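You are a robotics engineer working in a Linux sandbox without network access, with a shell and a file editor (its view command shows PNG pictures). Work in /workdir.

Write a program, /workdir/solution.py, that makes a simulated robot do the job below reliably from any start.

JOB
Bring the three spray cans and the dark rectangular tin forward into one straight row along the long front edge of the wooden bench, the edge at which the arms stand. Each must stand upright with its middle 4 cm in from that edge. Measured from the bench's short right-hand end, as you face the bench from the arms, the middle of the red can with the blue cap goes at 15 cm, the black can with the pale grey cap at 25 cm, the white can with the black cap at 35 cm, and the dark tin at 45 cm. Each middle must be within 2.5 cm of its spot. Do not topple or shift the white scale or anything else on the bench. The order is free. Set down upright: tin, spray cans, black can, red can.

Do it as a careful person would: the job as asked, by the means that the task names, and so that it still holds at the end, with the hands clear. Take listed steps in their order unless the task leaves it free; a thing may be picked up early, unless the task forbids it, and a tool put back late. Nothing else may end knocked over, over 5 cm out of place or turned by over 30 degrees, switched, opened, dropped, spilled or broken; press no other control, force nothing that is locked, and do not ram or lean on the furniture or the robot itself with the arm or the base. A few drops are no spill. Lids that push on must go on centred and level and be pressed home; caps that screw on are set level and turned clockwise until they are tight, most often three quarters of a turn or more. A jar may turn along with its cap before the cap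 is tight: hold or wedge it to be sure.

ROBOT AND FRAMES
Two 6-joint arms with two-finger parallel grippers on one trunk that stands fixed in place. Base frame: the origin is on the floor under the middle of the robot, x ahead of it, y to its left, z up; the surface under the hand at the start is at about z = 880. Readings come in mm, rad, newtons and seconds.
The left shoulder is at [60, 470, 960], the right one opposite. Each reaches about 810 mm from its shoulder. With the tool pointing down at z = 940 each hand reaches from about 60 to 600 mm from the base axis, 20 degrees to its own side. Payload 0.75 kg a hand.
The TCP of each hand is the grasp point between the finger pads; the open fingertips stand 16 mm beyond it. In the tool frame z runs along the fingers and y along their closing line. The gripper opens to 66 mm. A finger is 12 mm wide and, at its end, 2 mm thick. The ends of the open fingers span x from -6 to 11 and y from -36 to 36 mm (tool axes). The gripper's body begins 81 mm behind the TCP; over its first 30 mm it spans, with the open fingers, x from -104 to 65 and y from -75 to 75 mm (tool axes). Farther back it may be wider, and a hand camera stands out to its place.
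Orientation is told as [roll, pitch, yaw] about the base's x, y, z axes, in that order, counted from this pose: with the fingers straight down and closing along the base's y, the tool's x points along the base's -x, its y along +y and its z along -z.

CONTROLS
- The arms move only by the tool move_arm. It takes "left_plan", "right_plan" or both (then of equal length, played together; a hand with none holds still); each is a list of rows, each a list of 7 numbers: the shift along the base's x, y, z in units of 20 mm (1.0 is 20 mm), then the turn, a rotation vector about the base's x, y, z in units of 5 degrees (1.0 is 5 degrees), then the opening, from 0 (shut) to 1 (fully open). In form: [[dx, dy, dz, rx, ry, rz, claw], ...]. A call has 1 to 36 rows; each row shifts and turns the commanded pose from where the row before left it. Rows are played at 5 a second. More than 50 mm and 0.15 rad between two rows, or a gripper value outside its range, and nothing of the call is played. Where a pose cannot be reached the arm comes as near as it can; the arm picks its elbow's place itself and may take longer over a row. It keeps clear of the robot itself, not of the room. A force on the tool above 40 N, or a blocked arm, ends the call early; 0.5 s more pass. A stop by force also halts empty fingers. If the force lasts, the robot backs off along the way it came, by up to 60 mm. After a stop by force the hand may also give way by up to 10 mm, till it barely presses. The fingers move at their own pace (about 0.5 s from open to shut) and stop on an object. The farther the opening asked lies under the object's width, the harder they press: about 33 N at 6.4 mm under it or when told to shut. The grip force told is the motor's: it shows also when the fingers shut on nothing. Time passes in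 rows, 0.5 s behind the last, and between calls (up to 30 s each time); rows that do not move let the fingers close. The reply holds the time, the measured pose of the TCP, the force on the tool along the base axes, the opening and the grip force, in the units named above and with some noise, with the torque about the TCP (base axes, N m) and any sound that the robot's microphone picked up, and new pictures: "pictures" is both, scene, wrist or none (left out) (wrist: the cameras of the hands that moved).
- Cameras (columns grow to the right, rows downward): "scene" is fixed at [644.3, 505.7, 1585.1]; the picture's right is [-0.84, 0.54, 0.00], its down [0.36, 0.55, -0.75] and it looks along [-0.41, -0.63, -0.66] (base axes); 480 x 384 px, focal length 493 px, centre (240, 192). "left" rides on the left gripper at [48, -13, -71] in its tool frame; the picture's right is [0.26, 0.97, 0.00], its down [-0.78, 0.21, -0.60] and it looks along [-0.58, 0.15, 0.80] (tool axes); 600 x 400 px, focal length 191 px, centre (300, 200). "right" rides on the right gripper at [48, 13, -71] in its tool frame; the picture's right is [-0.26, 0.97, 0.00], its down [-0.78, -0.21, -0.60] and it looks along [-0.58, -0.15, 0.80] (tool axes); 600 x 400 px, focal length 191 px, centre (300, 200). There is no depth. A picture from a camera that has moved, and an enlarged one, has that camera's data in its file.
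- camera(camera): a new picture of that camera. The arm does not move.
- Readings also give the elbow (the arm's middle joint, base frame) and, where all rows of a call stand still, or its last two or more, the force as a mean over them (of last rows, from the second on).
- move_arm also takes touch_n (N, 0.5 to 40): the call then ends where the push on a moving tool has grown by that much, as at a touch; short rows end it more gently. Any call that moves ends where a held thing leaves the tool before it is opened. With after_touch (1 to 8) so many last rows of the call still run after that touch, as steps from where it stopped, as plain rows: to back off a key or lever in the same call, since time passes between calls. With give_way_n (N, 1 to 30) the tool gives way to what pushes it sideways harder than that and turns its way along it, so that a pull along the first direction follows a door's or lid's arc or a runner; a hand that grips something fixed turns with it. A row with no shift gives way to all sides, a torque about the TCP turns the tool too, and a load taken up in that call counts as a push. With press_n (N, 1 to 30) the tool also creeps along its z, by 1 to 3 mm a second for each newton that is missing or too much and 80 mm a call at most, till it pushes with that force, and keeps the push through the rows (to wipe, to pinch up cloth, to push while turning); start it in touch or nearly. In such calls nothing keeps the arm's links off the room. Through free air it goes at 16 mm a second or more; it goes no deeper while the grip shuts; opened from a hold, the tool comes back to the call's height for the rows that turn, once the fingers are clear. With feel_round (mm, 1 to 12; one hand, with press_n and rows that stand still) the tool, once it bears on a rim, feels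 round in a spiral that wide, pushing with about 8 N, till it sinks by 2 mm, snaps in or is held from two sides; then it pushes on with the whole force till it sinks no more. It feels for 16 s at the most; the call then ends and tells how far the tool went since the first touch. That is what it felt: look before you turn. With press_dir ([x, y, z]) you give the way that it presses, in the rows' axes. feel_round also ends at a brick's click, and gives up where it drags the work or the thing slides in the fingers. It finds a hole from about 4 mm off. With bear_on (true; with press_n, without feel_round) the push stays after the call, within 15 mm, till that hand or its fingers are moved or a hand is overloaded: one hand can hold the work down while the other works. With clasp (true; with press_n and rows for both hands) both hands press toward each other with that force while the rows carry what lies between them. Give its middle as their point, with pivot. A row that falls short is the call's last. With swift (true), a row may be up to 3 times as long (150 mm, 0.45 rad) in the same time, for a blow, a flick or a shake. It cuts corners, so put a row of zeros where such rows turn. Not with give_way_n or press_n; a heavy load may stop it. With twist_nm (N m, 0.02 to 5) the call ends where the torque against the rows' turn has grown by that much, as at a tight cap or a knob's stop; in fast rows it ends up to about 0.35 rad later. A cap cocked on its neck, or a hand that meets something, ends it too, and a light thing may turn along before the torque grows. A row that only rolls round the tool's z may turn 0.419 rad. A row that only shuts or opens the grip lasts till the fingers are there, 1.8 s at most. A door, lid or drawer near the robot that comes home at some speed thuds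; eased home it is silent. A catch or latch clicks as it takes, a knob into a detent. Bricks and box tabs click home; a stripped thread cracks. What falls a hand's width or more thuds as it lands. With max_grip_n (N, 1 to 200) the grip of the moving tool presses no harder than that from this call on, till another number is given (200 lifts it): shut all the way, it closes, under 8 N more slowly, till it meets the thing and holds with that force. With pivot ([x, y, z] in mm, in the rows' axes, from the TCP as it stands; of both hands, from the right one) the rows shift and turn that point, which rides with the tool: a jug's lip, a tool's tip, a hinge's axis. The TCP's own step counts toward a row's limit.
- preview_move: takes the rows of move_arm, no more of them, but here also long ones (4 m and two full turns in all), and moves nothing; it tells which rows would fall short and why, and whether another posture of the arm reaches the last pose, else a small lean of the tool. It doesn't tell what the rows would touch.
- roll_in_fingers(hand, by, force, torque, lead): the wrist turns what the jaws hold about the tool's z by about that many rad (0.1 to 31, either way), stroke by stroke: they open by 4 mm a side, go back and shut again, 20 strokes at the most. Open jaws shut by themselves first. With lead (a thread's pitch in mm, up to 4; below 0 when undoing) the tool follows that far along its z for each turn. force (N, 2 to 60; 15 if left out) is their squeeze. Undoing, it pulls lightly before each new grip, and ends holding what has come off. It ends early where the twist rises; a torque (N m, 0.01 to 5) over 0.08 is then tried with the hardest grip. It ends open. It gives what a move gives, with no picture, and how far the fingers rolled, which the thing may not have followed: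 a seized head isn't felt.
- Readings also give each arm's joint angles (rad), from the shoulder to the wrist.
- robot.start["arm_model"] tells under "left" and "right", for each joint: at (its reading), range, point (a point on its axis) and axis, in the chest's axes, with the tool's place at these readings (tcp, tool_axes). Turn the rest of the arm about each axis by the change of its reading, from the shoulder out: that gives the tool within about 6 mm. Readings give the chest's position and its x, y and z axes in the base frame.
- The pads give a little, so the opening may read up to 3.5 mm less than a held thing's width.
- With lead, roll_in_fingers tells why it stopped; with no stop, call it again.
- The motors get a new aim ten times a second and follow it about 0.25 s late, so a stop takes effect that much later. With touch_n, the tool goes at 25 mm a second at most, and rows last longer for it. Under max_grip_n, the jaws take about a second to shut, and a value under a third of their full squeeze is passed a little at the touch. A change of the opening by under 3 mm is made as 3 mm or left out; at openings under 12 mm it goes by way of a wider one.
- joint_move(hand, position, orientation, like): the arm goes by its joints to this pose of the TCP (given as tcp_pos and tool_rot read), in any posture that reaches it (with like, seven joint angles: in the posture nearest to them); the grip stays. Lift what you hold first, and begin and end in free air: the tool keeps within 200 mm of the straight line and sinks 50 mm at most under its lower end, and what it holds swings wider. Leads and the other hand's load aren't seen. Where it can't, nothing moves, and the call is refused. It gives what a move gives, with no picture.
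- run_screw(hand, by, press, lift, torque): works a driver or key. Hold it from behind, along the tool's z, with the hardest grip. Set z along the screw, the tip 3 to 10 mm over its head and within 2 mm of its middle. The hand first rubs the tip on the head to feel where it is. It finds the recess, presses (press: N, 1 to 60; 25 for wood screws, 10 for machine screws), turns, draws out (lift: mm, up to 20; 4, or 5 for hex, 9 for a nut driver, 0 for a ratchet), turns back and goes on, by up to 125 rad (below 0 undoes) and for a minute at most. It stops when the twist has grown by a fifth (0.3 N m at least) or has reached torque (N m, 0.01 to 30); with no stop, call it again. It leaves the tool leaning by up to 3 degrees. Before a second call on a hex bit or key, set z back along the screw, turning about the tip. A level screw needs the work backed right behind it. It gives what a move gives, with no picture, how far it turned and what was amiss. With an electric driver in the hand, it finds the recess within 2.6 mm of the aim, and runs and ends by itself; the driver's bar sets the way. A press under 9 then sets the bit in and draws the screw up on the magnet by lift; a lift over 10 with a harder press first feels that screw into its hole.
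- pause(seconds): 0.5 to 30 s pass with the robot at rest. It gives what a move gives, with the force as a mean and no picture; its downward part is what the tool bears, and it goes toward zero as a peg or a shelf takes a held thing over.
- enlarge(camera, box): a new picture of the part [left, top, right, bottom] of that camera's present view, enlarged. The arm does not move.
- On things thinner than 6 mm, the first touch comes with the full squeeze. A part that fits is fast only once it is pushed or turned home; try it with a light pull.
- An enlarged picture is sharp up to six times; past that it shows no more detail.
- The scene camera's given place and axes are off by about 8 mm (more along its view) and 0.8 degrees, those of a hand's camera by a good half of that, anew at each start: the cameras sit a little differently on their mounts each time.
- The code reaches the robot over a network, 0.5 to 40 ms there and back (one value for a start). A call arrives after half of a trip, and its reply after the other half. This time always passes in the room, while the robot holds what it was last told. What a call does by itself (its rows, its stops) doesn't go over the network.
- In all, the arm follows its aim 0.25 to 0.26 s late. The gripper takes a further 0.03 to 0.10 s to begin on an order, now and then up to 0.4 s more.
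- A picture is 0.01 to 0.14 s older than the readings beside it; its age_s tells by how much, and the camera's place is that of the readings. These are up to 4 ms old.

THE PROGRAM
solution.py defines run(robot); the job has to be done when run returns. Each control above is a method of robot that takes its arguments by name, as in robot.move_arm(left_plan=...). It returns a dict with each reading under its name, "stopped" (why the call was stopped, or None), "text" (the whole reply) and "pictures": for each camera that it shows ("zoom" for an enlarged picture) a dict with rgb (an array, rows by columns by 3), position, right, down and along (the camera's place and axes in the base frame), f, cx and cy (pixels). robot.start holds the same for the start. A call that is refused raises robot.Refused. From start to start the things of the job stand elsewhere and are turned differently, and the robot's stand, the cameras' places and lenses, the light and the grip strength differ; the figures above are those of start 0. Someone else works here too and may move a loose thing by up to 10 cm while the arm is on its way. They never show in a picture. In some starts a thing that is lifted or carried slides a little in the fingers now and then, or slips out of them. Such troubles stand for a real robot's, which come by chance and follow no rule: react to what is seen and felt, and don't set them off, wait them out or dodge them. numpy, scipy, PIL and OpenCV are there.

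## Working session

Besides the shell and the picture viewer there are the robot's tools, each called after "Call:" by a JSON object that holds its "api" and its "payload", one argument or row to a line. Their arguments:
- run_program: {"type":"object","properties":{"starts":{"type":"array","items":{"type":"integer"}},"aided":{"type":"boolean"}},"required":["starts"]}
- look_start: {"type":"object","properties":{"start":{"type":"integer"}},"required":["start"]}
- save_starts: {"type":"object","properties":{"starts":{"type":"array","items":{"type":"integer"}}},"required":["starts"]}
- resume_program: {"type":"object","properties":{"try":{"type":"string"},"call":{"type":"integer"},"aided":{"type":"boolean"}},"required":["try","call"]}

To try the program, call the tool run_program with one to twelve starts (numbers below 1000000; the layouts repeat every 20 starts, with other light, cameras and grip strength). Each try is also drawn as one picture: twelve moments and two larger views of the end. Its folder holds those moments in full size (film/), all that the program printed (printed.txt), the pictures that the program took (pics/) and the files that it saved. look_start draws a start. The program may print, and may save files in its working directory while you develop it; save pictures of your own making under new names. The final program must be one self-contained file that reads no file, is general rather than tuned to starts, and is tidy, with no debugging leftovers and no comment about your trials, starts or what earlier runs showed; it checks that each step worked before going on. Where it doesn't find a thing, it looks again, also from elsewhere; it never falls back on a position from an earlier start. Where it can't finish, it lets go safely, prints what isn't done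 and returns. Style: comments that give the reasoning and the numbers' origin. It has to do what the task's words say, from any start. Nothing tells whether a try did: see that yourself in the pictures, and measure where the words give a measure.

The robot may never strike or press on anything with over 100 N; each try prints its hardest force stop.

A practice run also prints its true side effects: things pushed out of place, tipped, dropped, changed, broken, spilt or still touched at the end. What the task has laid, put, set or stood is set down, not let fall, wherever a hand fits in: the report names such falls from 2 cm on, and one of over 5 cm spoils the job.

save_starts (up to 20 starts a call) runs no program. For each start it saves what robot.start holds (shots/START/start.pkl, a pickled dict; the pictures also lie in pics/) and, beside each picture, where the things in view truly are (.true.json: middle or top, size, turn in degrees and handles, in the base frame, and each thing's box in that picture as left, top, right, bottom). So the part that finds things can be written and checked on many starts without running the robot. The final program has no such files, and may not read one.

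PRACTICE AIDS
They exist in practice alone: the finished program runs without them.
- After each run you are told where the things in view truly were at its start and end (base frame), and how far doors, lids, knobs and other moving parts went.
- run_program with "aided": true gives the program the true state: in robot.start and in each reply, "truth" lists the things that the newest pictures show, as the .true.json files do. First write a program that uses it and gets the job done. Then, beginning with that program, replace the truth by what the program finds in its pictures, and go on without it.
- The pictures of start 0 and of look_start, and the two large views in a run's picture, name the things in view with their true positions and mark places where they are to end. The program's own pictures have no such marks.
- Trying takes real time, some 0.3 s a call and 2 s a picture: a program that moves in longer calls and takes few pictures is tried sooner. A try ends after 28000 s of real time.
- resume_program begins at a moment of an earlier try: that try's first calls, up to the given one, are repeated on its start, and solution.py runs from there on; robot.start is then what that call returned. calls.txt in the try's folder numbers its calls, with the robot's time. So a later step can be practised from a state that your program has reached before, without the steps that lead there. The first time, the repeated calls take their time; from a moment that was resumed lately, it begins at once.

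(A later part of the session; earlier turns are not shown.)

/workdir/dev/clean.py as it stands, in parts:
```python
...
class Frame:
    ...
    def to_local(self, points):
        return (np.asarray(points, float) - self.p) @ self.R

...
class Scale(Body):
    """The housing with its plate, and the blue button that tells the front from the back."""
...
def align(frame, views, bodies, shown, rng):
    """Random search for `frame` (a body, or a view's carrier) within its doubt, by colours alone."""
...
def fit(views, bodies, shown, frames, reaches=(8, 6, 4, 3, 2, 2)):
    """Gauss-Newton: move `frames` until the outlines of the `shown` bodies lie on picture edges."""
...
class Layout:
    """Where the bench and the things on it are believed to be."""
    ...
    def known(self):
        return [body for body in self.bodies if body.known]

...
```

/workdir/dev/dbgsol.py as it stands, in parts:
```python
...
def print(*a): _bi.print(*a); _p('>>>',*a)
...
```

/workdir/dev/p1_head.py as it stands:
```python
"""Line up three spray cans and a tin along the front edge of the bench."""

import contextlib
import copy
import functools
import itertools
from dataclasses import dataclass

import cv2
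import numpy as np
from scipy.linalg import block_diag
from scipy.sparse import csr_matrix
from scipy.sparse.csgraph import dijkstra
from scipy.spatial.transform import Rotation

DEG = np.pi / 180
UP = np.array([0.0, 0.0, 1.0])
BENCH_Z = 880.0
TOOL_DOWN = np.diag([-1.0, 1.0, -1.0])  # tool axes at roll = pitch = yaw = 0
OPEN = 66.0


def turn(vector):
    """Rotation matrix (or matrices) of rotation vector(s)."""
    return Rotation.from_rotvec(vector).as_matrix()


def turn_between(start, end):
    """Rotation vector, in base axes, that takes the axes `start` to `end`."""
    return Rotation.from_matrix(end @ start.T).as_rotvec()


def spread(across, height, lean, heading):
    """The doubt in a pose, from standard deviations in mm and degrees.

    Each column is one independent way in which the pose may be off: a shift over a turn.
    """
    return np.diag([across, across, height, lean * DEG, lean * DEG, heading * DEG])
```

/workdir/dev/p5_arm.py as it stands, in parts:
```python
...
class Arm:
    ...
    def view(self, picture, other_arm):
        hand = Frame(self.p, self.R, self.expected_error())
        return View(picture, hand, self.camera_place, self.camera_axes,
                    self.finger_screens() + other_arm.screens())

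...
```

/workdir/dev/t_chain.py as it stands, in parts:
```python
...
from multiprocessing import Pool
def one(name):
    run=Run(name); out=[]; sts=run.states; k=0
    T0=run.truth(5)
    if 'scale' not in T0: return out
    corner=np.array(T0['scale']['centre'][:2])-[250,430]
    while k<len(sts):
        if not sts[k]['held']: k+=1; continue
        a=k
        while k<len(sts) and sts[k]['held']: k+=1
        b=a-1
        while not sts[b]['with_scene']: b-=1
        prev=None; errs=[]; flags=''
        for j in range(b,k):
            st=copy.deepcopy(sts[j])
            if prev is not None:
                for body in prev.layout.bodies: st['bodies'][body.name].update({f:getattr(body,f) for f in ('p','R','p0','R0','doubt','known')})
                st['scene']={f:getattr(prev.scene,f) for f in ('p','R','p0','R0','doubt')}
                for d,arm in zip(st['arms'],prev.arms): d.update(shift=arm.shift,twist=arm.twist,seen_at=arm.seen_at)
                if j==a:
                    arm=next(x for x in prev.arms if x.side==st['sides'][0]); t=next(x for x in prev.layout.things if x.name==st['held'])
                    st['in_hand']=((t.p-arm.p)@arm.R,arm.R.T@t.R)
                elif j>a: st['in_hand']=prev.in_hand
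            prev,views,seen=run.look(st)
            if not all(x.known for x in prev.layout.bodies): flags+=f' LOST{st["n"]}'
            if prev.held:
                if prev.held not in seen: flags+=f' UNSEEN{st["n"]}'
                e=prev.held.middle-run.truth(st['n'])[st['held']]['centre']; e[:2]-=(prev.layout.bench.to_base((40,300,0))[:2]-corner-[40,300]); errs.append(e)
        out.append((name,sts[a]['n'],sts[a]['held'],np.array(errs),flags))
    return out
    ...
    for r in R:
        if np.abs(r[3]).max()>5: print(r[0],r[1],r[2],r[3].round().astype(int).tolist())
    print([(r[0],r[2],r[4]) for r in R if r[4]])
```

View /workdir/pics/replay.png

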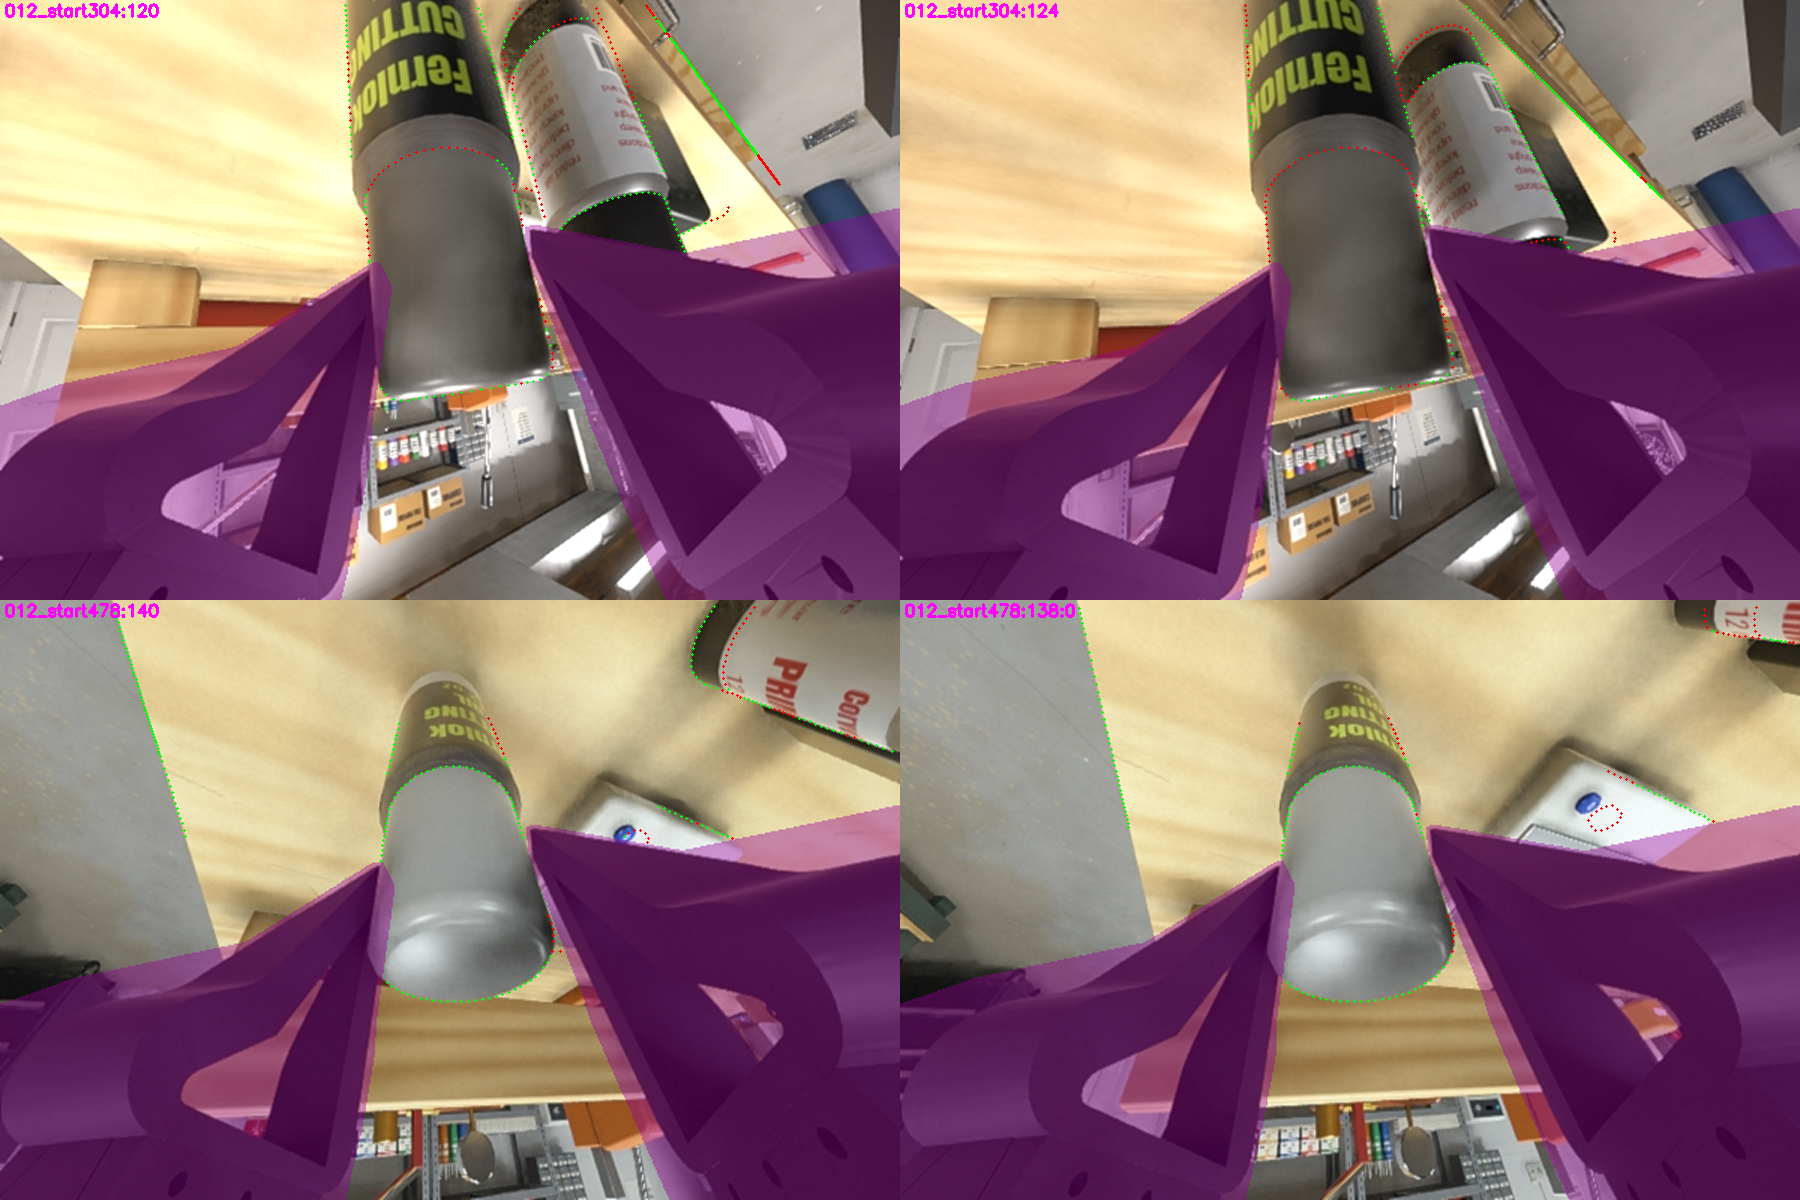

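```bash
cd /workdir/dev; python3 - <<'E'
s=open('t_chain.py').read()
s=s.replace("def one(name):","""V=os.environ.get('V','')
if 'A' in V:
    def locate(self,view,held=None):
        marks=[b for b in self.known() if b is not held]
        if view.carrier.doubt[0,0]>3: S.align(view.carrier,[view],self.bodies,marks,self.rng)
        S.fit([view],self.bodies,marks,[view.carrier],(8,6,4))
    S.Layout.locate=locate
if 'C' in V:
    S.Scale.shows_edge=lambda self,points,eye:(self.to_local(points)[:,2]>37)|(np.linalg.norm(points-eye,axis=1)>330)
if 'D' in V:
    S.Scale.shows_edge=lambda self,points,eye:(np.linalg.norm(points-eye,axis=1)>250)&((self.to_local(points)[:,2]>22)|(np.linalg.norm(points-eye,axis=1)>330))
def one(name):""",1)
s=s.replace("print(r[0],r[1],r[2],r[3].round().astype(int).tolist())","print(r[0][-8:],r[1],r[2][:3],np.abs(r[3]).max(0).round(),end='; ')")
open('t_chain.py','w').write(s)
E
export OMP_NUM_THREADS=1 OPENBLAS_NUM_THREADS=1; for v in X A AD; do echo "== $v"; V=$v python3 t_chain.py; done > /tmp/chain.txt 2>&1; cat /tmp/chain.txt
```

```text
Still running in the background as job /tmp/bash_jobs.1000/c654565b5d07 (pid 4171).
```

```bash
cat /tmp/chain.txt
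```

```text
== X
red can 39 last mean [1.2 0.  0.3] sd [1.2 1.  0.9] max [4.3 2.3 3.6] all max [6.8 4.1 4.7]
black can 39 last mean [ 0.8 -0.9  0.7] sd [0.8 1.1 0.6] max [2.7 3.4 2.7] all max [4.3 4.2 2.7]
white can 38 last mean [ 1.8 -0.6  1. ] sd [2.3 1.6 1.1] max [10.2  3.7  3.3] all max [10.2  4.4  3.5]
tin 40 last mean [-0.5  1.  -0.5] sd [1.1 1.7 1. ] max [4.1 4.6 3.2] all max [4.1 7.9 6.5]
start174 58 whi [7. 4. 1.]; start174 126 red [6. 1. 1.]; start199 65 whi [6. 2. 2.]; start263 55 tin [2. 5. 3.]; _start43 103 whi [6. 1. 2.]; start304 68 whi [6. 2. 2.]; start350 128 red [7. 4. 1.]; start372 57 tin [4. 3. 6.]; start436 23 tin [2. 8. 2.]; art73108 65 whi [10.  4.  2.]; []
== A
red can 39 last mean [0.8 0.1 0.2] sd [2.4 1.  1.1] max [12.   2.4  3.6] all max [13.6  2.8  4.6]
black can 39 last mean [ 0.7 -0.9  0.7] sd [0.7 1.1 0.6] max [2.7 3.4 2.7] all max [4.3 4.2 2.7]
white can 38 last mean [ 1.5 -0.6  1.2] sd [1.8 1.8 1. ] max [8.  3.9 3.4] all max [8.  5.  3.4]
tin 40 last mean [-0.5  1.  -0.5] sd [1.1 1.7 1. ] max [4.1 4.6 3.2] all max [4.1 7.9 6.4]
start174 126 red [8. 1. 2.]; start263 55 tin [2. 5. 3.]; start304 68 whi [7. 2. 2.]; start350 128 red [14.  1.  3.]; start372 57 tin [4. 3. 6.]; start436 23 tin [2. 8. 2.]; art73108 65 whi [8. 4. 1.]; [('011_start174', 'red can', ' LOST133'), ('012_start350', 'red can', ' LOST138 LOST140 LOST143')]
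== AD
red can 39 last mean [0.8 0.1 0.2] sd [2.4 1.  1.1] max [12.   2.4  3.6] all max [13.6  2.8  4.6]
black can 39 last mean [ 0.7 -0.9  0.7] sd [0.7 1.1 0.6] max [2.7 3.4 2.7] all max [4.3 4.2 2.7]
white can 38 last mean [ 1.6 -0.6  1.1] sd [2.  1.7 1. ] max [9.3 3.9 3.4] all max [9.3 5.  3.4]
tin 40 last mean [-0.5  1.  -0.6] sd [1.2 1.8 1. ] max [4.1 4.5 3.2] all max [4.1 7.9 6.4]
start174 126 red [8. 1. 2.]; start199 65 whi [6. 2. 2.]; start242 33 tin [1. 5. 1.]; start263 55 tin [2. 5. 3.]; start304 68 whi [7. 2. 3.]; start350 128 red [14.  1.  3.]; start372 57 tin [4. 3. 6.]; start436 23 tin [2. 8. 2.]; art73108 65 whi [9. 4. 1.]; [('011_start174', 'red can', ' LOST133'), ('012_start350', 'red can', ' LOST138 LOST140 LOST143')]
```

```bash
cd /workdir; ls; ls dev; cat dev/build.sh; wc -l dev/p*.py
```

```text
dev
pics
runs
shots
solution.py
start0
bak1
build.sh
clean.py
col.py
common.py
dbg.py
dbgsol.py
draw.py
e1.py
ed.py
fing.py
fing2.py
footer.py
mont.py
p1_head.py
p2_shapes.py
p3_vision.py
p4_map.py
p5_arm.py
p6_plan.py
p7_job.py
relook.py
replay.py
scan.py
shape.py
shape2.py
shape3.py
show.py
t_chain.py
t_evid.py
t_low.py
t_m1.py
t_moved.py
t_plan.py
t_plan2.py
t_start.py
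vis.py
cd /workdir/dev; cat p1_head.py p2_shapes.py p3_vision.py p4_map.py p5_arm.py p6_plan.py p7_job.py > clean.py; cat clean.py footer.py > dbgsol.py
if [ "$1" = final ]; then cp clean.py ../solution.py; else cp dbgsol.py ../solution.py; fi
   39 dev/p1_head.py
  188 dev/p2_shapes.py
  296 dev/p3_vision.py
  138 dev/p4_map.py
  206 dev/p5_arm.py
  169 dev/p6_plan.py
  306 dev/p7_job.py
 1342 total
```

```bash
cd /workdir; cat dev/p1_head.py dev/p2*.py dev/p3*.py
```

```text
"""Line up three spray cans and a tin along the front edge of the bench."""

import contextlib
import copy
import functools
import itertools
from dataclasses import dataclass

import cv2
import numpy as np
from scipy.linalg import block_diag
from scipy.sparse import csr_matrix
from scipy.sparse.csgraph import dijkstra
from scipy.spatial.transform import Rotation

DEG = np.pi / 180
UP = np.array([0.0, 0.0, 1.0])
BENCH_Z = 880.0
TOOL_DOWN = np.diag([-1.0, 1.0, -1.0])  # tool axes at roll = pitch = yaw = 0
OPEN = 66.0


def turn(vector):
    """Rotation matrix (or matrices) of rotation vector(s)."""
    return Rotation.from_rotvec(vector).as_matrix()


def turn_between(start, end):
    """Rotation vector, in base axes, that takes the axes `start` to `end`."""
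    return Rotation.from_matrix(end @ start.T).as_rotvec()


def spread(across, height, lean, heading):
    """The doubt in a pose, from standard deviations in mm and degrees.

    Each column is one independent way in which the pose may be off: a shift over a turn.
    """
    return np.diag([across, across, height, lean * DEG, lean * DEG, heading * DEG])


# ---------------------------------------------------------------------------
# Shapes. Every body is a few convex parts, each of one material.
# ---------------------------------------------------------------------------

WOOD, PALE, DARK, BLUE, RED, METAL = range(6)


def lathe(profile):
    """Points of a solid of revolution, from (radius, height) pairs."""
    angles = np.linspace(0, 2 * np.pi, 40, endpoint=False)
    return np.array([(r * np.cos(a), r * np.sin(a), z) for r, z in profile for a in angles])


def can_parts(radius, height, cap, label):
    """Foot ring, label, metal shoulder and cap; the measures come from enlarged pictures."""
    foot, shoulder, neck = 0.16 * height, height - 65.5, height - 55.5
    rounding = 0.21 * radius
    top = [(radius - 4.1 - rounding * (1 - np.cos(a)), height - rounding * (1 - np.sin(a)))
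           for a in np.linspace(0, np.pi / 2, 4)]
    return [(cap, lathe([(radius, 0), (radius, foot)])),
            (label, lathe([(radius, z) for z in np.linspace(foot, shoulder, 4)])),
            (METAL, lathe([(radius, shoulder), (radius, shoulder + 6), (radius - 3.2, neck)])),
            (cap, lathe([(radius - 3.2, neck)] + top))]


def rounded_box(length, width, height, rounding):
    """Points of a box with rounded edges that stands on z = 0."""
    quarter = np.linspace(0, np.pi / 2, 4)
    ball = rounding * np.array([(np.cos(a) * np.cos(b), np.sin(a) * np.cos(b), np.sin(b))
                                for a in quarter for b in quarter])
    corner = ball + np.array([length, width, height]) / 2 - rounding
    signs = itertools.product((-1, 1), repeat=3)
    return np.vstack([corner * s for s in signs]) + UP * height / 2


# Cuts through a finger in the tool frame, as (least x, most x, thickness, z): the wedge at the
# tip, fitted to the hand cameras' pictures, and the bow behind it, drawn generously.
FINGER_WEDGE = [(-1.1, 8.5, 1.5, 16.0), (-9.3, 19.5, 16.4, -30.0)]
FINGER_BOW = [(-9, 20, 14, -30), (-12, 25, 42, -36), (-13, 31, 50, -50), (-12, 31, 50, -68)]


def finger_parts(opening, cuts):
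    return [(DARK, np.array([(x, side * (opening / 2 + y), z) for x0, x1, thickness, z in cuts
                             for x in (x0, x1) for y in (0, thickness)])) for side in (-1, 1)]


class Frame:
    """A pose under estimation (origin p, axes R) and the belief it started from."""

    def __init__(self, p, R, doubt):
        self.put(p, R, doubt)

    def put(self, p, R, doubt):
        self.p, self.R = np.array(p, float), np.array(R, float)
        self.believe(doubt)

    def believe(self, doubt):
        """Take the present pose as the prior, with this doubt (see `spread`)."""
        self.p0, self.R0, self.doubt = self.p.copy(), self.R.copy(), doubt

    @property
    def precision(self):
        return np.linalg.inv(self.doubt @ self.doubt.T)

    def nudge(self, step):
        self.p, self.R = self.p + step[:3], turn(step[3:]) @ self.R

    def drift(self):
        return np.r_[self.p - self.p0, turn_between(self.R0, self.R)]

    def to_base(self, points):
        return np.asarray(points, float) @ self.R.T + self.p

    def to_local(self, points):
        return (np.asarray(points, float) - self.p) @ self.R

    @property
    def yaw(self):
        return np.arctan2(self.R[1, 0], self.R[0, 0])

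    @property
    def lean(self):
        return np.arccos(np.clip(self.R[2, 2], -1, 1))


class Body(Frame):
    """A thing with a shape; its origin is the middle of its foot."""

    def __init__(self, name, parts, size, symmetry=0.0, layer=2):
        super().__init__(UP * BENCH_Z, np.eye(3), None)
        self.name, self.parts, self.size = name, parts, np.array(size, float)
        self.symmetry = symmetry  # the turn after which it looks the same; 0 if it is round
        self.layer = layer  # higher layers hide lower ones
        self.known = False

    @property
    def middle(self):
        return self.to_base(UP * self.size[2] / 2)

    def shows_edge(self, points, eye):
        """Which points of the outline seen from `eye` can be expected to show as an edge."""
        return np.ones(len(points), bool)

    def share(self, points, found):
        """How much of the outline was found."""
        return found.mean()

    def distance(self, points):
        """From points in the base frame to the body, taken as a plain cylinder or box."""
        x, y, z = np.moveaxis(self.to_local(points), -1, 0)
        length, width, height = self.size / 2
        out = [np.abs(x) - length, np.abs(y) - width] if self.symmetry else [np.hypot(x, y) - width]
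        out = np.array(out + [np.abs(z - height) - height])
        return np.linalg.norm(np.maximum(out, 0), axis=0) + np.minimum(out.max(axis=0), 0)


class Bench(Body):
    """The top, with its origin at the front right corner, x inward and y along the front edge."""

    def __init__(self):
        top = np.array([(x, y, 0.0) for x in range(0, 401, 20) for y in range(0, 1001, 20)])
        super().__init__("bench", [(WOOD, top)], (400, 1000, 0), layer=0)

    def shows_edge(self, points, eye):
        x, y, _ = self.to_local(points).T
        return ((x < 0.01) & (y < 800)) | ((y < 0.01) & (x < 340))

    def share(self, points, found):
        """The spots are measured from both edges, so the worse one counts."""
        front = self.to_local(points)[:, 0] < 0.01
        return min(found[edge].sum() / (edge.sum() + 2.0) for edge in (front, ~front))


class Can(Body):
    def __init__(self, name, diameter, height, cap, label):
        super().__init__(name, can_parts(diameter / 2, height, cap, label), (diameter, diameter, height))

    def shows_edge(self, points, eye):
        """Seen from more than 71 degrees above, the glossy side below the cap mirrors the wood."""
        points, eye = self.to_local(points), self.to_local(eye)
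        steep = eye[2] - points[:, 2] > np.tan(71 * DEG) * np.hypot(*eye[:2])
        return ~steep | (points[:, 2] > self.size[2] - 60)


class Tin(Body):
    def __init__(self):
        super().__init__("tin", [(DARK, rounded_box(70, 50, 115, 7.5))], (70, 50, 115), np.pi)

    def shows_edge(self, points, eye):
        """A side seen at less than about 20 degrees mirrors the wood and has no edge against it."""
        points, eye = self.to_local(points), self.to_local(eye)
        sight = (eye - points) / np.linalg.norm(eye - points, axis=1)[:, None]
        on_side = np.abs(points[:, :2]) > self.size[:2] / 2 - 7.5
        grazing = np.abs(np.sign(points[:, :2]) * sight[:, :2] - 0.19) < 0.17
        return ~np.any(on_side & grazing, axis=1) | (points[:, 2] > self.size[2] - 7.5)


class Scale(Body):
    """The housing with its plate, and the blue button that tells the front from the back."""

    def __init__(self):
        plate = [(x, y, 41.0) for x in np.linspace(-41, 91, 5) for y in np.linspace(-85, 85, 5)]
        housing = np.vstack([rounded_box(200, 190, 38, 10) - 2 * UP, plate])
        button = lathe([(9.5, 36), (9.5, 42)]) + (-75, -60, 0)
        super().__init__("scale", [(PALE, housing), (BLUE, button)], (200, 190, 41), 2 * np.pi, layer=1)

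    def shows_edge(self, points, eye):
        """Close up, the sides take on the wood's colour and seem to end 5 mm short of their foot."""
        return (self.to_local(points)[:, 2] > 22) | (np.linalg.norm(points - eye, axis=1) > 330)


class Fingertips(Body):
    """The wedges of the open fingers, in the tool frame."""

    def __init__(self):
        super().__init__("fingertips", finger_parts(OPEN, FINGER_WEDGE), (0, 0, 0))
        self.p, self.known = np.zeros(3), True

    def shows_edge(self, points, eye):
        return points[:, 2] > -22


def make_bodies():
    things = [Can("red can", 40, 170, BLUE, RED), Can("black can", 52, 180, PALE, DARK),
              Can("white can", 56, 190, DARK, PALE), Tin()]
    return Bench(), Scale(), things


# ---------------------------------------------------------------------------
# Vision. Outlines of the shapes are laid on the pictures' edges; the cameras'
# own errors are unknowns of the same fit.
# ---------------------------------------------------------------------------

WOOD_RGB = np.array([230.0, 207.0, 157.0])  # the bench top in neutral light


def ramp(value, low, high):
    return np.clip((value - low) / (high - low), 0, 1)


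def material_maps(rgb):
    """How well each pixel suits each material, after balancing the light on the wood."""
    image = cv2.GaussianBlur(rgb.astype(np.float32), (0, 0), 0.7)
    r, g, b = cv2.split(image)
    woody = (r > 0.97 * g) & (r < 1.3 * g) & (b < 0.88 * g) & (b > 0.55 * g) & (r < 253) & (g > 90)
    if woody.mean() > 0.02:
        # The brighter half of the wood is the bench top; shelves and sides are darker.
        top = image[woody & (g >= np.median(g[woody]))]
        gain = WOOD_RGB / np.median(top, axis=0)
        gain = np.clip(gain / gain[1], 0.88, 1.14) * np.clip(1.04 * gain[1], 0.9, 1.6)
        r, g, b = cv2.split(image * gain.astype(np.float32))
    level = np.maximum(np.maximum(r, g), b)
    yellow = ((r + g) / 2 - b) / (level + 10)
    redness, blueness = (r - g) / (level + 10), (b - r) / (level + 10)
    maps = np.empty((6,) + level.shape, np.float32)
    maps[RED] = ramp(redness, 0.2, 0.35)
    maps[BLUE] = ramp(blueness, 0.2, 0.35)
    plain = (1 - maps[RED]) * (1 - maps[BLUE])
    maps[WOOD] = ramp(yellow, 0.11, 0.18) * ramp(level, 115, 165) * plain
    maps[PALE] = ramp(yellow, 0.21, 0.14) * ramp(level, 85, 120) * plain
    maps[DARK] = ramp(level, 130, 90) * plain
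    maps[METAL] = 0.5
    return maps


def hull_of(pixels):
    return cv2.convexHull(pixels.astype(np.float32), returnPoints=False)[:, 0]


def camera_axes(picture):
    return np.array([picture["right"], picture["down"], picture["along"]], float)


class View:
    """One picture, taken by a camera that is fixed to `carrier`."""

    def __init__(self, picture, carrier, place, axes, screens=()):
        self.rgb = picture["rgb"].astype(np.float32)
        self.size = np.array(self.rgb.shape[1::-1])
        self.f = picture["f"]
        self.centre = np.array([picture["cx"], picture["cy"]]) - 0.5  # pixel middles count from 0
        self.carrier, self.place, self.axes = carrier, place, axes
        self.maps = material_maps(picture["rgb"])
        self.soft_maps = np.array([cv2.GaussianBlur(m, (0, 0), 2.0) for m in self.maps])
        self.blind = np.zeros(self.rgb.shape[:2], np.uint8)
        for points in screens:
            self.paint(self.blind, points, 1)
        self.blind = cv2.dilate(self.blind, np.ones((5, 5), np.uint8)) > 0

    @property
    def eye(self):
        return self.carrier.to_base(self.place)

    @property
    def R(self):
        """Rows: the picture's right, down and along in base axes."""
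        return self.axes @ self.carrier.R.T

    def project(self, points):
        q = (points - self.eye) @ self.R.T
        return self.centre + self.f * q[..., :2] / np.maximum(q[..., 2:], 1.0), q[..., 2]

    def contains(self, pixels, border=2):
        return np.all((pixels >= border) & (pixels <= self.size - 1 - border), axis=-1)

    def lookup(self, image, pixels, layer=None):
        u = np.clip(pixels + 0.5, 0, self.size - 1).astype(int)
        return image[u[..., 1], u[..., 0]] if layer is None else image[layer, u[..., 1], u[..., 0]]

    def silhouette(self, points):
        """Corners of a convex part's outline, in space and in the picture; None if out of view."""
        pixels, depth = self.project(points)
        points, pixels = points[depth > 8], pixels[depth > 8]
        if len(points) < 3 or np.any(pixels.max(0) < -60) or np.any(pixels.min(0) > self.size + 60):
            return None
        corners = hull_of(pixels)
        return (points[corners], pixels[corners]) if len(corners) > 2 else None

    def paint(self, image, points, value):
        found = self.silhouette(points)
        if found:
            cv2.fillConvexPoly(image, np.round(found[1]).astype(np.int32), value)

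    def rank(self, body):
        """Painter's order: upright things hide those that stand farther from the camera."""
        return body.layer * 1e4 - np.linalg.norm((body.middle - self.eye)[:2])

    def cover(self, body, bodies):
        """Pixels in which something stands before `body`."""
        image = np.zeros(self.blind.shape, np.uint8)
        for other in bodies:
            if other.known and self.rank(other) > self.rank(body):
                for _, points in other.parts:
                    self.paint(image, other.to_base(points), 1)
        return self.blind | (cv2.dilate(image, np.ones((3, 3), np.uint8)) > 0)


class Outline:
    """Evenly spaced points on the edges that a body shows to a view."""

    def __init__(self, view, body, step_px=4.0):
        # The parts are stacked, so those nearer to the camera's level hide the others.
        level = body.to_local(view.eye)[2]
        rows, nearer = [np.zeros((0, 6))], []
        for material, shape in sorted(body.parts, key=lambda part: abs(part[1][:, 2].mean() - level)):
            found = view.silhouette(body.to_base(shape))
            if found is None:
                continue
            corners, pixels = found
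            sides = np.roll(corners, -1, axis=0) - corners
            flat = np.roll(pixels, -1, axis=0) - pixels
            normals = flat[:, ::-1] * (1, -1) / (np.linalg.norm(flat, axis=1)[:, None] + 1e-9)
            if material != METAL:  # it mirrors its surroundings, so its own edges mislead
                # Points lie `step_px` pixels apart, but no closer than half as many mm.
                lengths = np.minimum(np.linalg.norm(flat, axis=1), 2 * np.linalg.norm(sides, axis=1))
                ends = np.r_[0, np.cumsum(lengths / step_px + 1e-9)]
                at = np.arange(0.5, ends[-1])
                k = np.searchsorted(ends, at) - 1
                points = corners[k] + sides[k] * ((at - ends[k]) / np.diff(ends)[k])[:, None]
                u, free = view.project(points)[0], body.shows_edge(points, view.eye)
                for n, offset in nearer:
                    free &= (u @ n.T - offset).max(axis=1) > 1.0
                rows.append(np.c_[points, normals[k], np.full(len(k), material)][free])
            nearer.append((normals, np.sum(normals * pixels, axis=1)))
        self.view, self.rows = view, np.vstack(rows)

    points = property(lambda self: self.rows[:, :3])
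    normals = property(lambda self: self.rows[:, 3:5])
    materials = property(lambda self: self.rows[:, 5].astype(int))

    def visible(self, cover):
        u = self.view.project(self.points)[0]
        free = self.view.contains(u, 3) & ~self.view.lookup(cover, u)
        self.rows = self.rows[free & ~self.view.lookup(cover, u + 2 * self.normals)]
        return self

    def probes(self, gap_px):
        """Points in space just inside and just outside the outline, stacked as (2, n, 3)."""
        view = self.view
        mm_per_px = view.project(self.points)[1] / view.f
        gap = np.clip(gap_px * mm_per_px, 3.0, 9.0)
        outward = (self.normals @ view.R[:2]) * gap[:, None]
        return np.array([self.points - outward, self.points + outward])

    def edges(self, reach):
        """Offset of the most fitting picture edge along each normal, and its merit (0 to 1)."""
        view, n = self.view, self.normals
        t = np.arange(-reach - 3, reach + 4.0)
        line = view.project(self.points)[0][:, None] + t[:, None] * n[:, None]
        sideways = 1.2 * n[:, None, ::-1] * (1, -1)
        colour = sum(cv2.remap(view.rgb, (line + s * sideways).astype(np.float32), None,
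                               cv2.INTER_LINEAR, borderMode=cv2.BORDER_REPLICATE) for s in (-1, 0, 1)) / 3
        slope = np.linalg.norm(colour[:, 2:] - colour[:, :-2], axis=2)
        before, here, after = slope[:, 1:-3], slope[:, 2:-2], slope[:, 3:-1]
        level = colour.max(axis=2) + 40
        contrast = here / level[:, 3:-3]
        suits = view.lookup(view.maps, line, self.materials[:, None])
        # A dark side that is seen steeply mirrors the wood and turns brown, but stays the darker.
        darker = ramp(level[:, :-6] / level[:, 6:], 0.85, 0.7) * (self.materials == DARK)[:, None]
        inside = np.maximum(np.maximum(suits[:, :-6], suits[:, 1:-5]), darker)
        outside = np.minimum(suits[:, 5:-1], suits[:, 6:])
        merit = ramp(contrast, 0.04, 0.2) * (0.1 + 0.9 * inside) * (1 - 0.55 * outside)
        merit *= (here >= before) & (here > after)
        liking = merit * (1 + np.minimum(contrast, 0.6)) * np.exp(-0.5 * (t[3:-3] / (reach + 0.5)) ** 2)
        pick = np.arange(len(n)), liking.argmax(axis=1)
        bend = np.minimum(before[pick] - 2 * here[pick] + after[pick], -1e-6)
        fraction = np.clip(0.5 * (before[pick] - after[pick]) / bend, -0.5, 0.5)
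        return t[3:-3][pick[1]] + fraction, merit[pick]


def colour_score(view, probes, materials, cover):
    """For probes shaped (..., 2, n, 3): the material should be found inside and not outside."""
    u, depth = view.project(probes)
    counted = np.all(view.contains(u) & (depth > 8) & ~view.lookup(cover, u), axis=-2)
    suits = view.lookup(view.soft_maps, u, materials)
    inside, outside = suits[..., 0, :], suits[..., 1, :]
    return np.sum((inside - 0.6 * outside - 0.3) * counted, axis=-1)


def align(frame, views, bodies, shown, rng):
    """Random search for `frame` (a body, or a view's carrier) within its doubt, by colours alone."""
    sets = []
    for view, body in itertools.product(views, shown):
        outline = Outline(view, body, 9.0)
        outline.rows = outline.rows[view.contains(view.project(outline.points)[0], -30)]
        if len(outline.rows):
            # What hides a body moves with it when the camera turns, so that is cut out first.
            cover = view.cover(body, bodies)
            if frame is not body:
                u = view.project(outline.points)[0]
                outline.rows = outline.rows[~view.lookup(cover & ~view.blind, u)]
                cover = view.blind
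            sets.append((view, outline.probes(4.0), outline.materials, cover, frame is body))
    best, width = np.zeros(6), frame.doubt.T * 1.2
    for count in (1200, 400, 300, 200):
        steps = best + rng.standard_normal((count, len(width))) @ width * (np.arange(count) > 0)[:, None]
        turns, drift = turn(steps[:, 3:]), steps + frame.drift()
        score = -0.25 * np.sum(drift @ frame.precision * drift, axis=1)
        for view, probes, materials, cover, own in sets:
            arm = probes.reshape(-1, 3) - frame.p
            moved = arm @ turns.transpose(0, 2, 1) + steps[:, None, :3] if own else (arm - steps[:, None, :3]) @ turns
            score += colour_score(view, (moved + frame.p).reshape((count,) + probes.shape), materials, cover)
        best, width = steps[score.argmax()], width * 0.45
    frame.nudge(best)


def fit(views, bodies, shown, frames, reaches=(8, 6, 4, 3, 2, 2)):
    """Gauss-Newton: move `frames` until the outlines of the `shown` bodies lie on picture edges."""
    column = {id(frame): 6 * k for k, frame in enumerate(frames)}
    prior = block_diag(*[frame.precision for frame in frames])
    for reach in reaches:
        slopes, gaps, merits, noise = [], [], [], []
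        for view, body in itertools.product(views, shown):
            outline = Outline(view, body)
            if len(outline.rows) < 4 or len(outline.visible(view.cover(body, bodies)).rows) < 4:
                continue
            gap, merit = outline.edges(reach)
            (u, depth), n = view.project(outline.points), outline.normals
            along = -np.sum(n * (u - view.centre), axis=1)
            shift = np.c_[view.f * n, along] @ view.R / depth[:, None]  # px outward per mm
            slope = np.zeros((len(gap), len(prior)))
            for frame, sign in ((body, 1), (view.carrier, -1)):
                if id(frame) in column:
                    k = column[id(frame)]
                    slope[:, k:k + 6] = sign * np.c_[shift, np.cross(outline.points - frame.p, shift)]
            slopes.append(slope), gaps.append(gap), merits.append(merit)
            # About a pixel of picture error and 0.5 mm of shape error, doubled as neighbours err alike.
            noise.append(2 * np.hypot(0.8, 0.5 * np.linalg.norm(shift, axis=1)))
        if not slopes:
            return
        slope, gap, merit, noise = map(np.concatenate, (slopes, gaps, merits, noise))
        drift = np.concatenate([frame.drift() for frame in frames])
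        step = np.zeros(len(prior))
        for tolerance in (reach, 0.6 * reach, 0.35 * reach):
            weight = merit / noise ** 2 / (1 + ((gap - slope @ step) / max(tolerance, 1.0)) ** 2) ** 2
            weighted = slope.T * weight
            step = np.linalg.solve(weighted @ slope + prior, weighted @ gap - prior @ drift)
        for k, frame in enumerate(frames):
            frame.nudge(step[6 * k:6 * k + 6])


@dataclass
class Evidence:
    share: float = 0.0  # of the visible outline, what lies on fitting edges
    count: int = 0  # visible points of the outline
    plain: bool = False  # more than a sliver shows; a glossy side alone may mirror the wood


def evidence(view, body, bodies):
    outline = Outline(view, body)
    whole = len(outline.rows)
    if not whole or not len(outline.visible(view.cover(body, bodies)).rows):
        return Evidence()
    gap, merit = outline.edges(3)
    slack = 1.2 + 0.5 * view.f / view.project(outline.points)[1]
    share = body.share(outline.points, (np.abs(gap) < slack) & (merit > 0.35))
    return Evidence(share, len(gap), len(gap) >= max(25, 0.4 * whole))


def support(views, body, bodies, wary=False):
    """How well the best view bears out a body's pose, 0 to 1; a short outline counts for less.

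    One view may fit by chance, or miss a shift along its sight. If `wary`, any plain view can deny it.
    """
    shown = [evidence(view, body, bodies) for view in views]
    best = max(e.share * e.count / (e.count + 12.0) for e in shown)
    return min([best] + [e.share + 0.1 for e in shown if wary and e.plain])


def candidates(view, body, seeds, reach):
    """Poses near the `seeds` (p, R) at which the body's colours show, the likeliest first."""
    steps = np.linspace(-reach, reach, 9)
    shifts = np.array([(x, y, 0.0) for x in steps for y in steps])
    kept, found = (body.p, body.R), []
    for body.p, body.R in seeds:
        outline = Outline(view, body, 9.0)
        if len(outline.rows) > 5:
            probes = outline.probes(4.0) + shifts[:, None, None]
            score = colour_score(view, probes, outline.materials, view.blind)
            found.append((score.max() / np.sqrt(len(outline.rows)), body.p + shifts[score.argmax()], body.R))
    body.p, body.R = kept
    return sorted(found, key=lambda c: -c[0])
```

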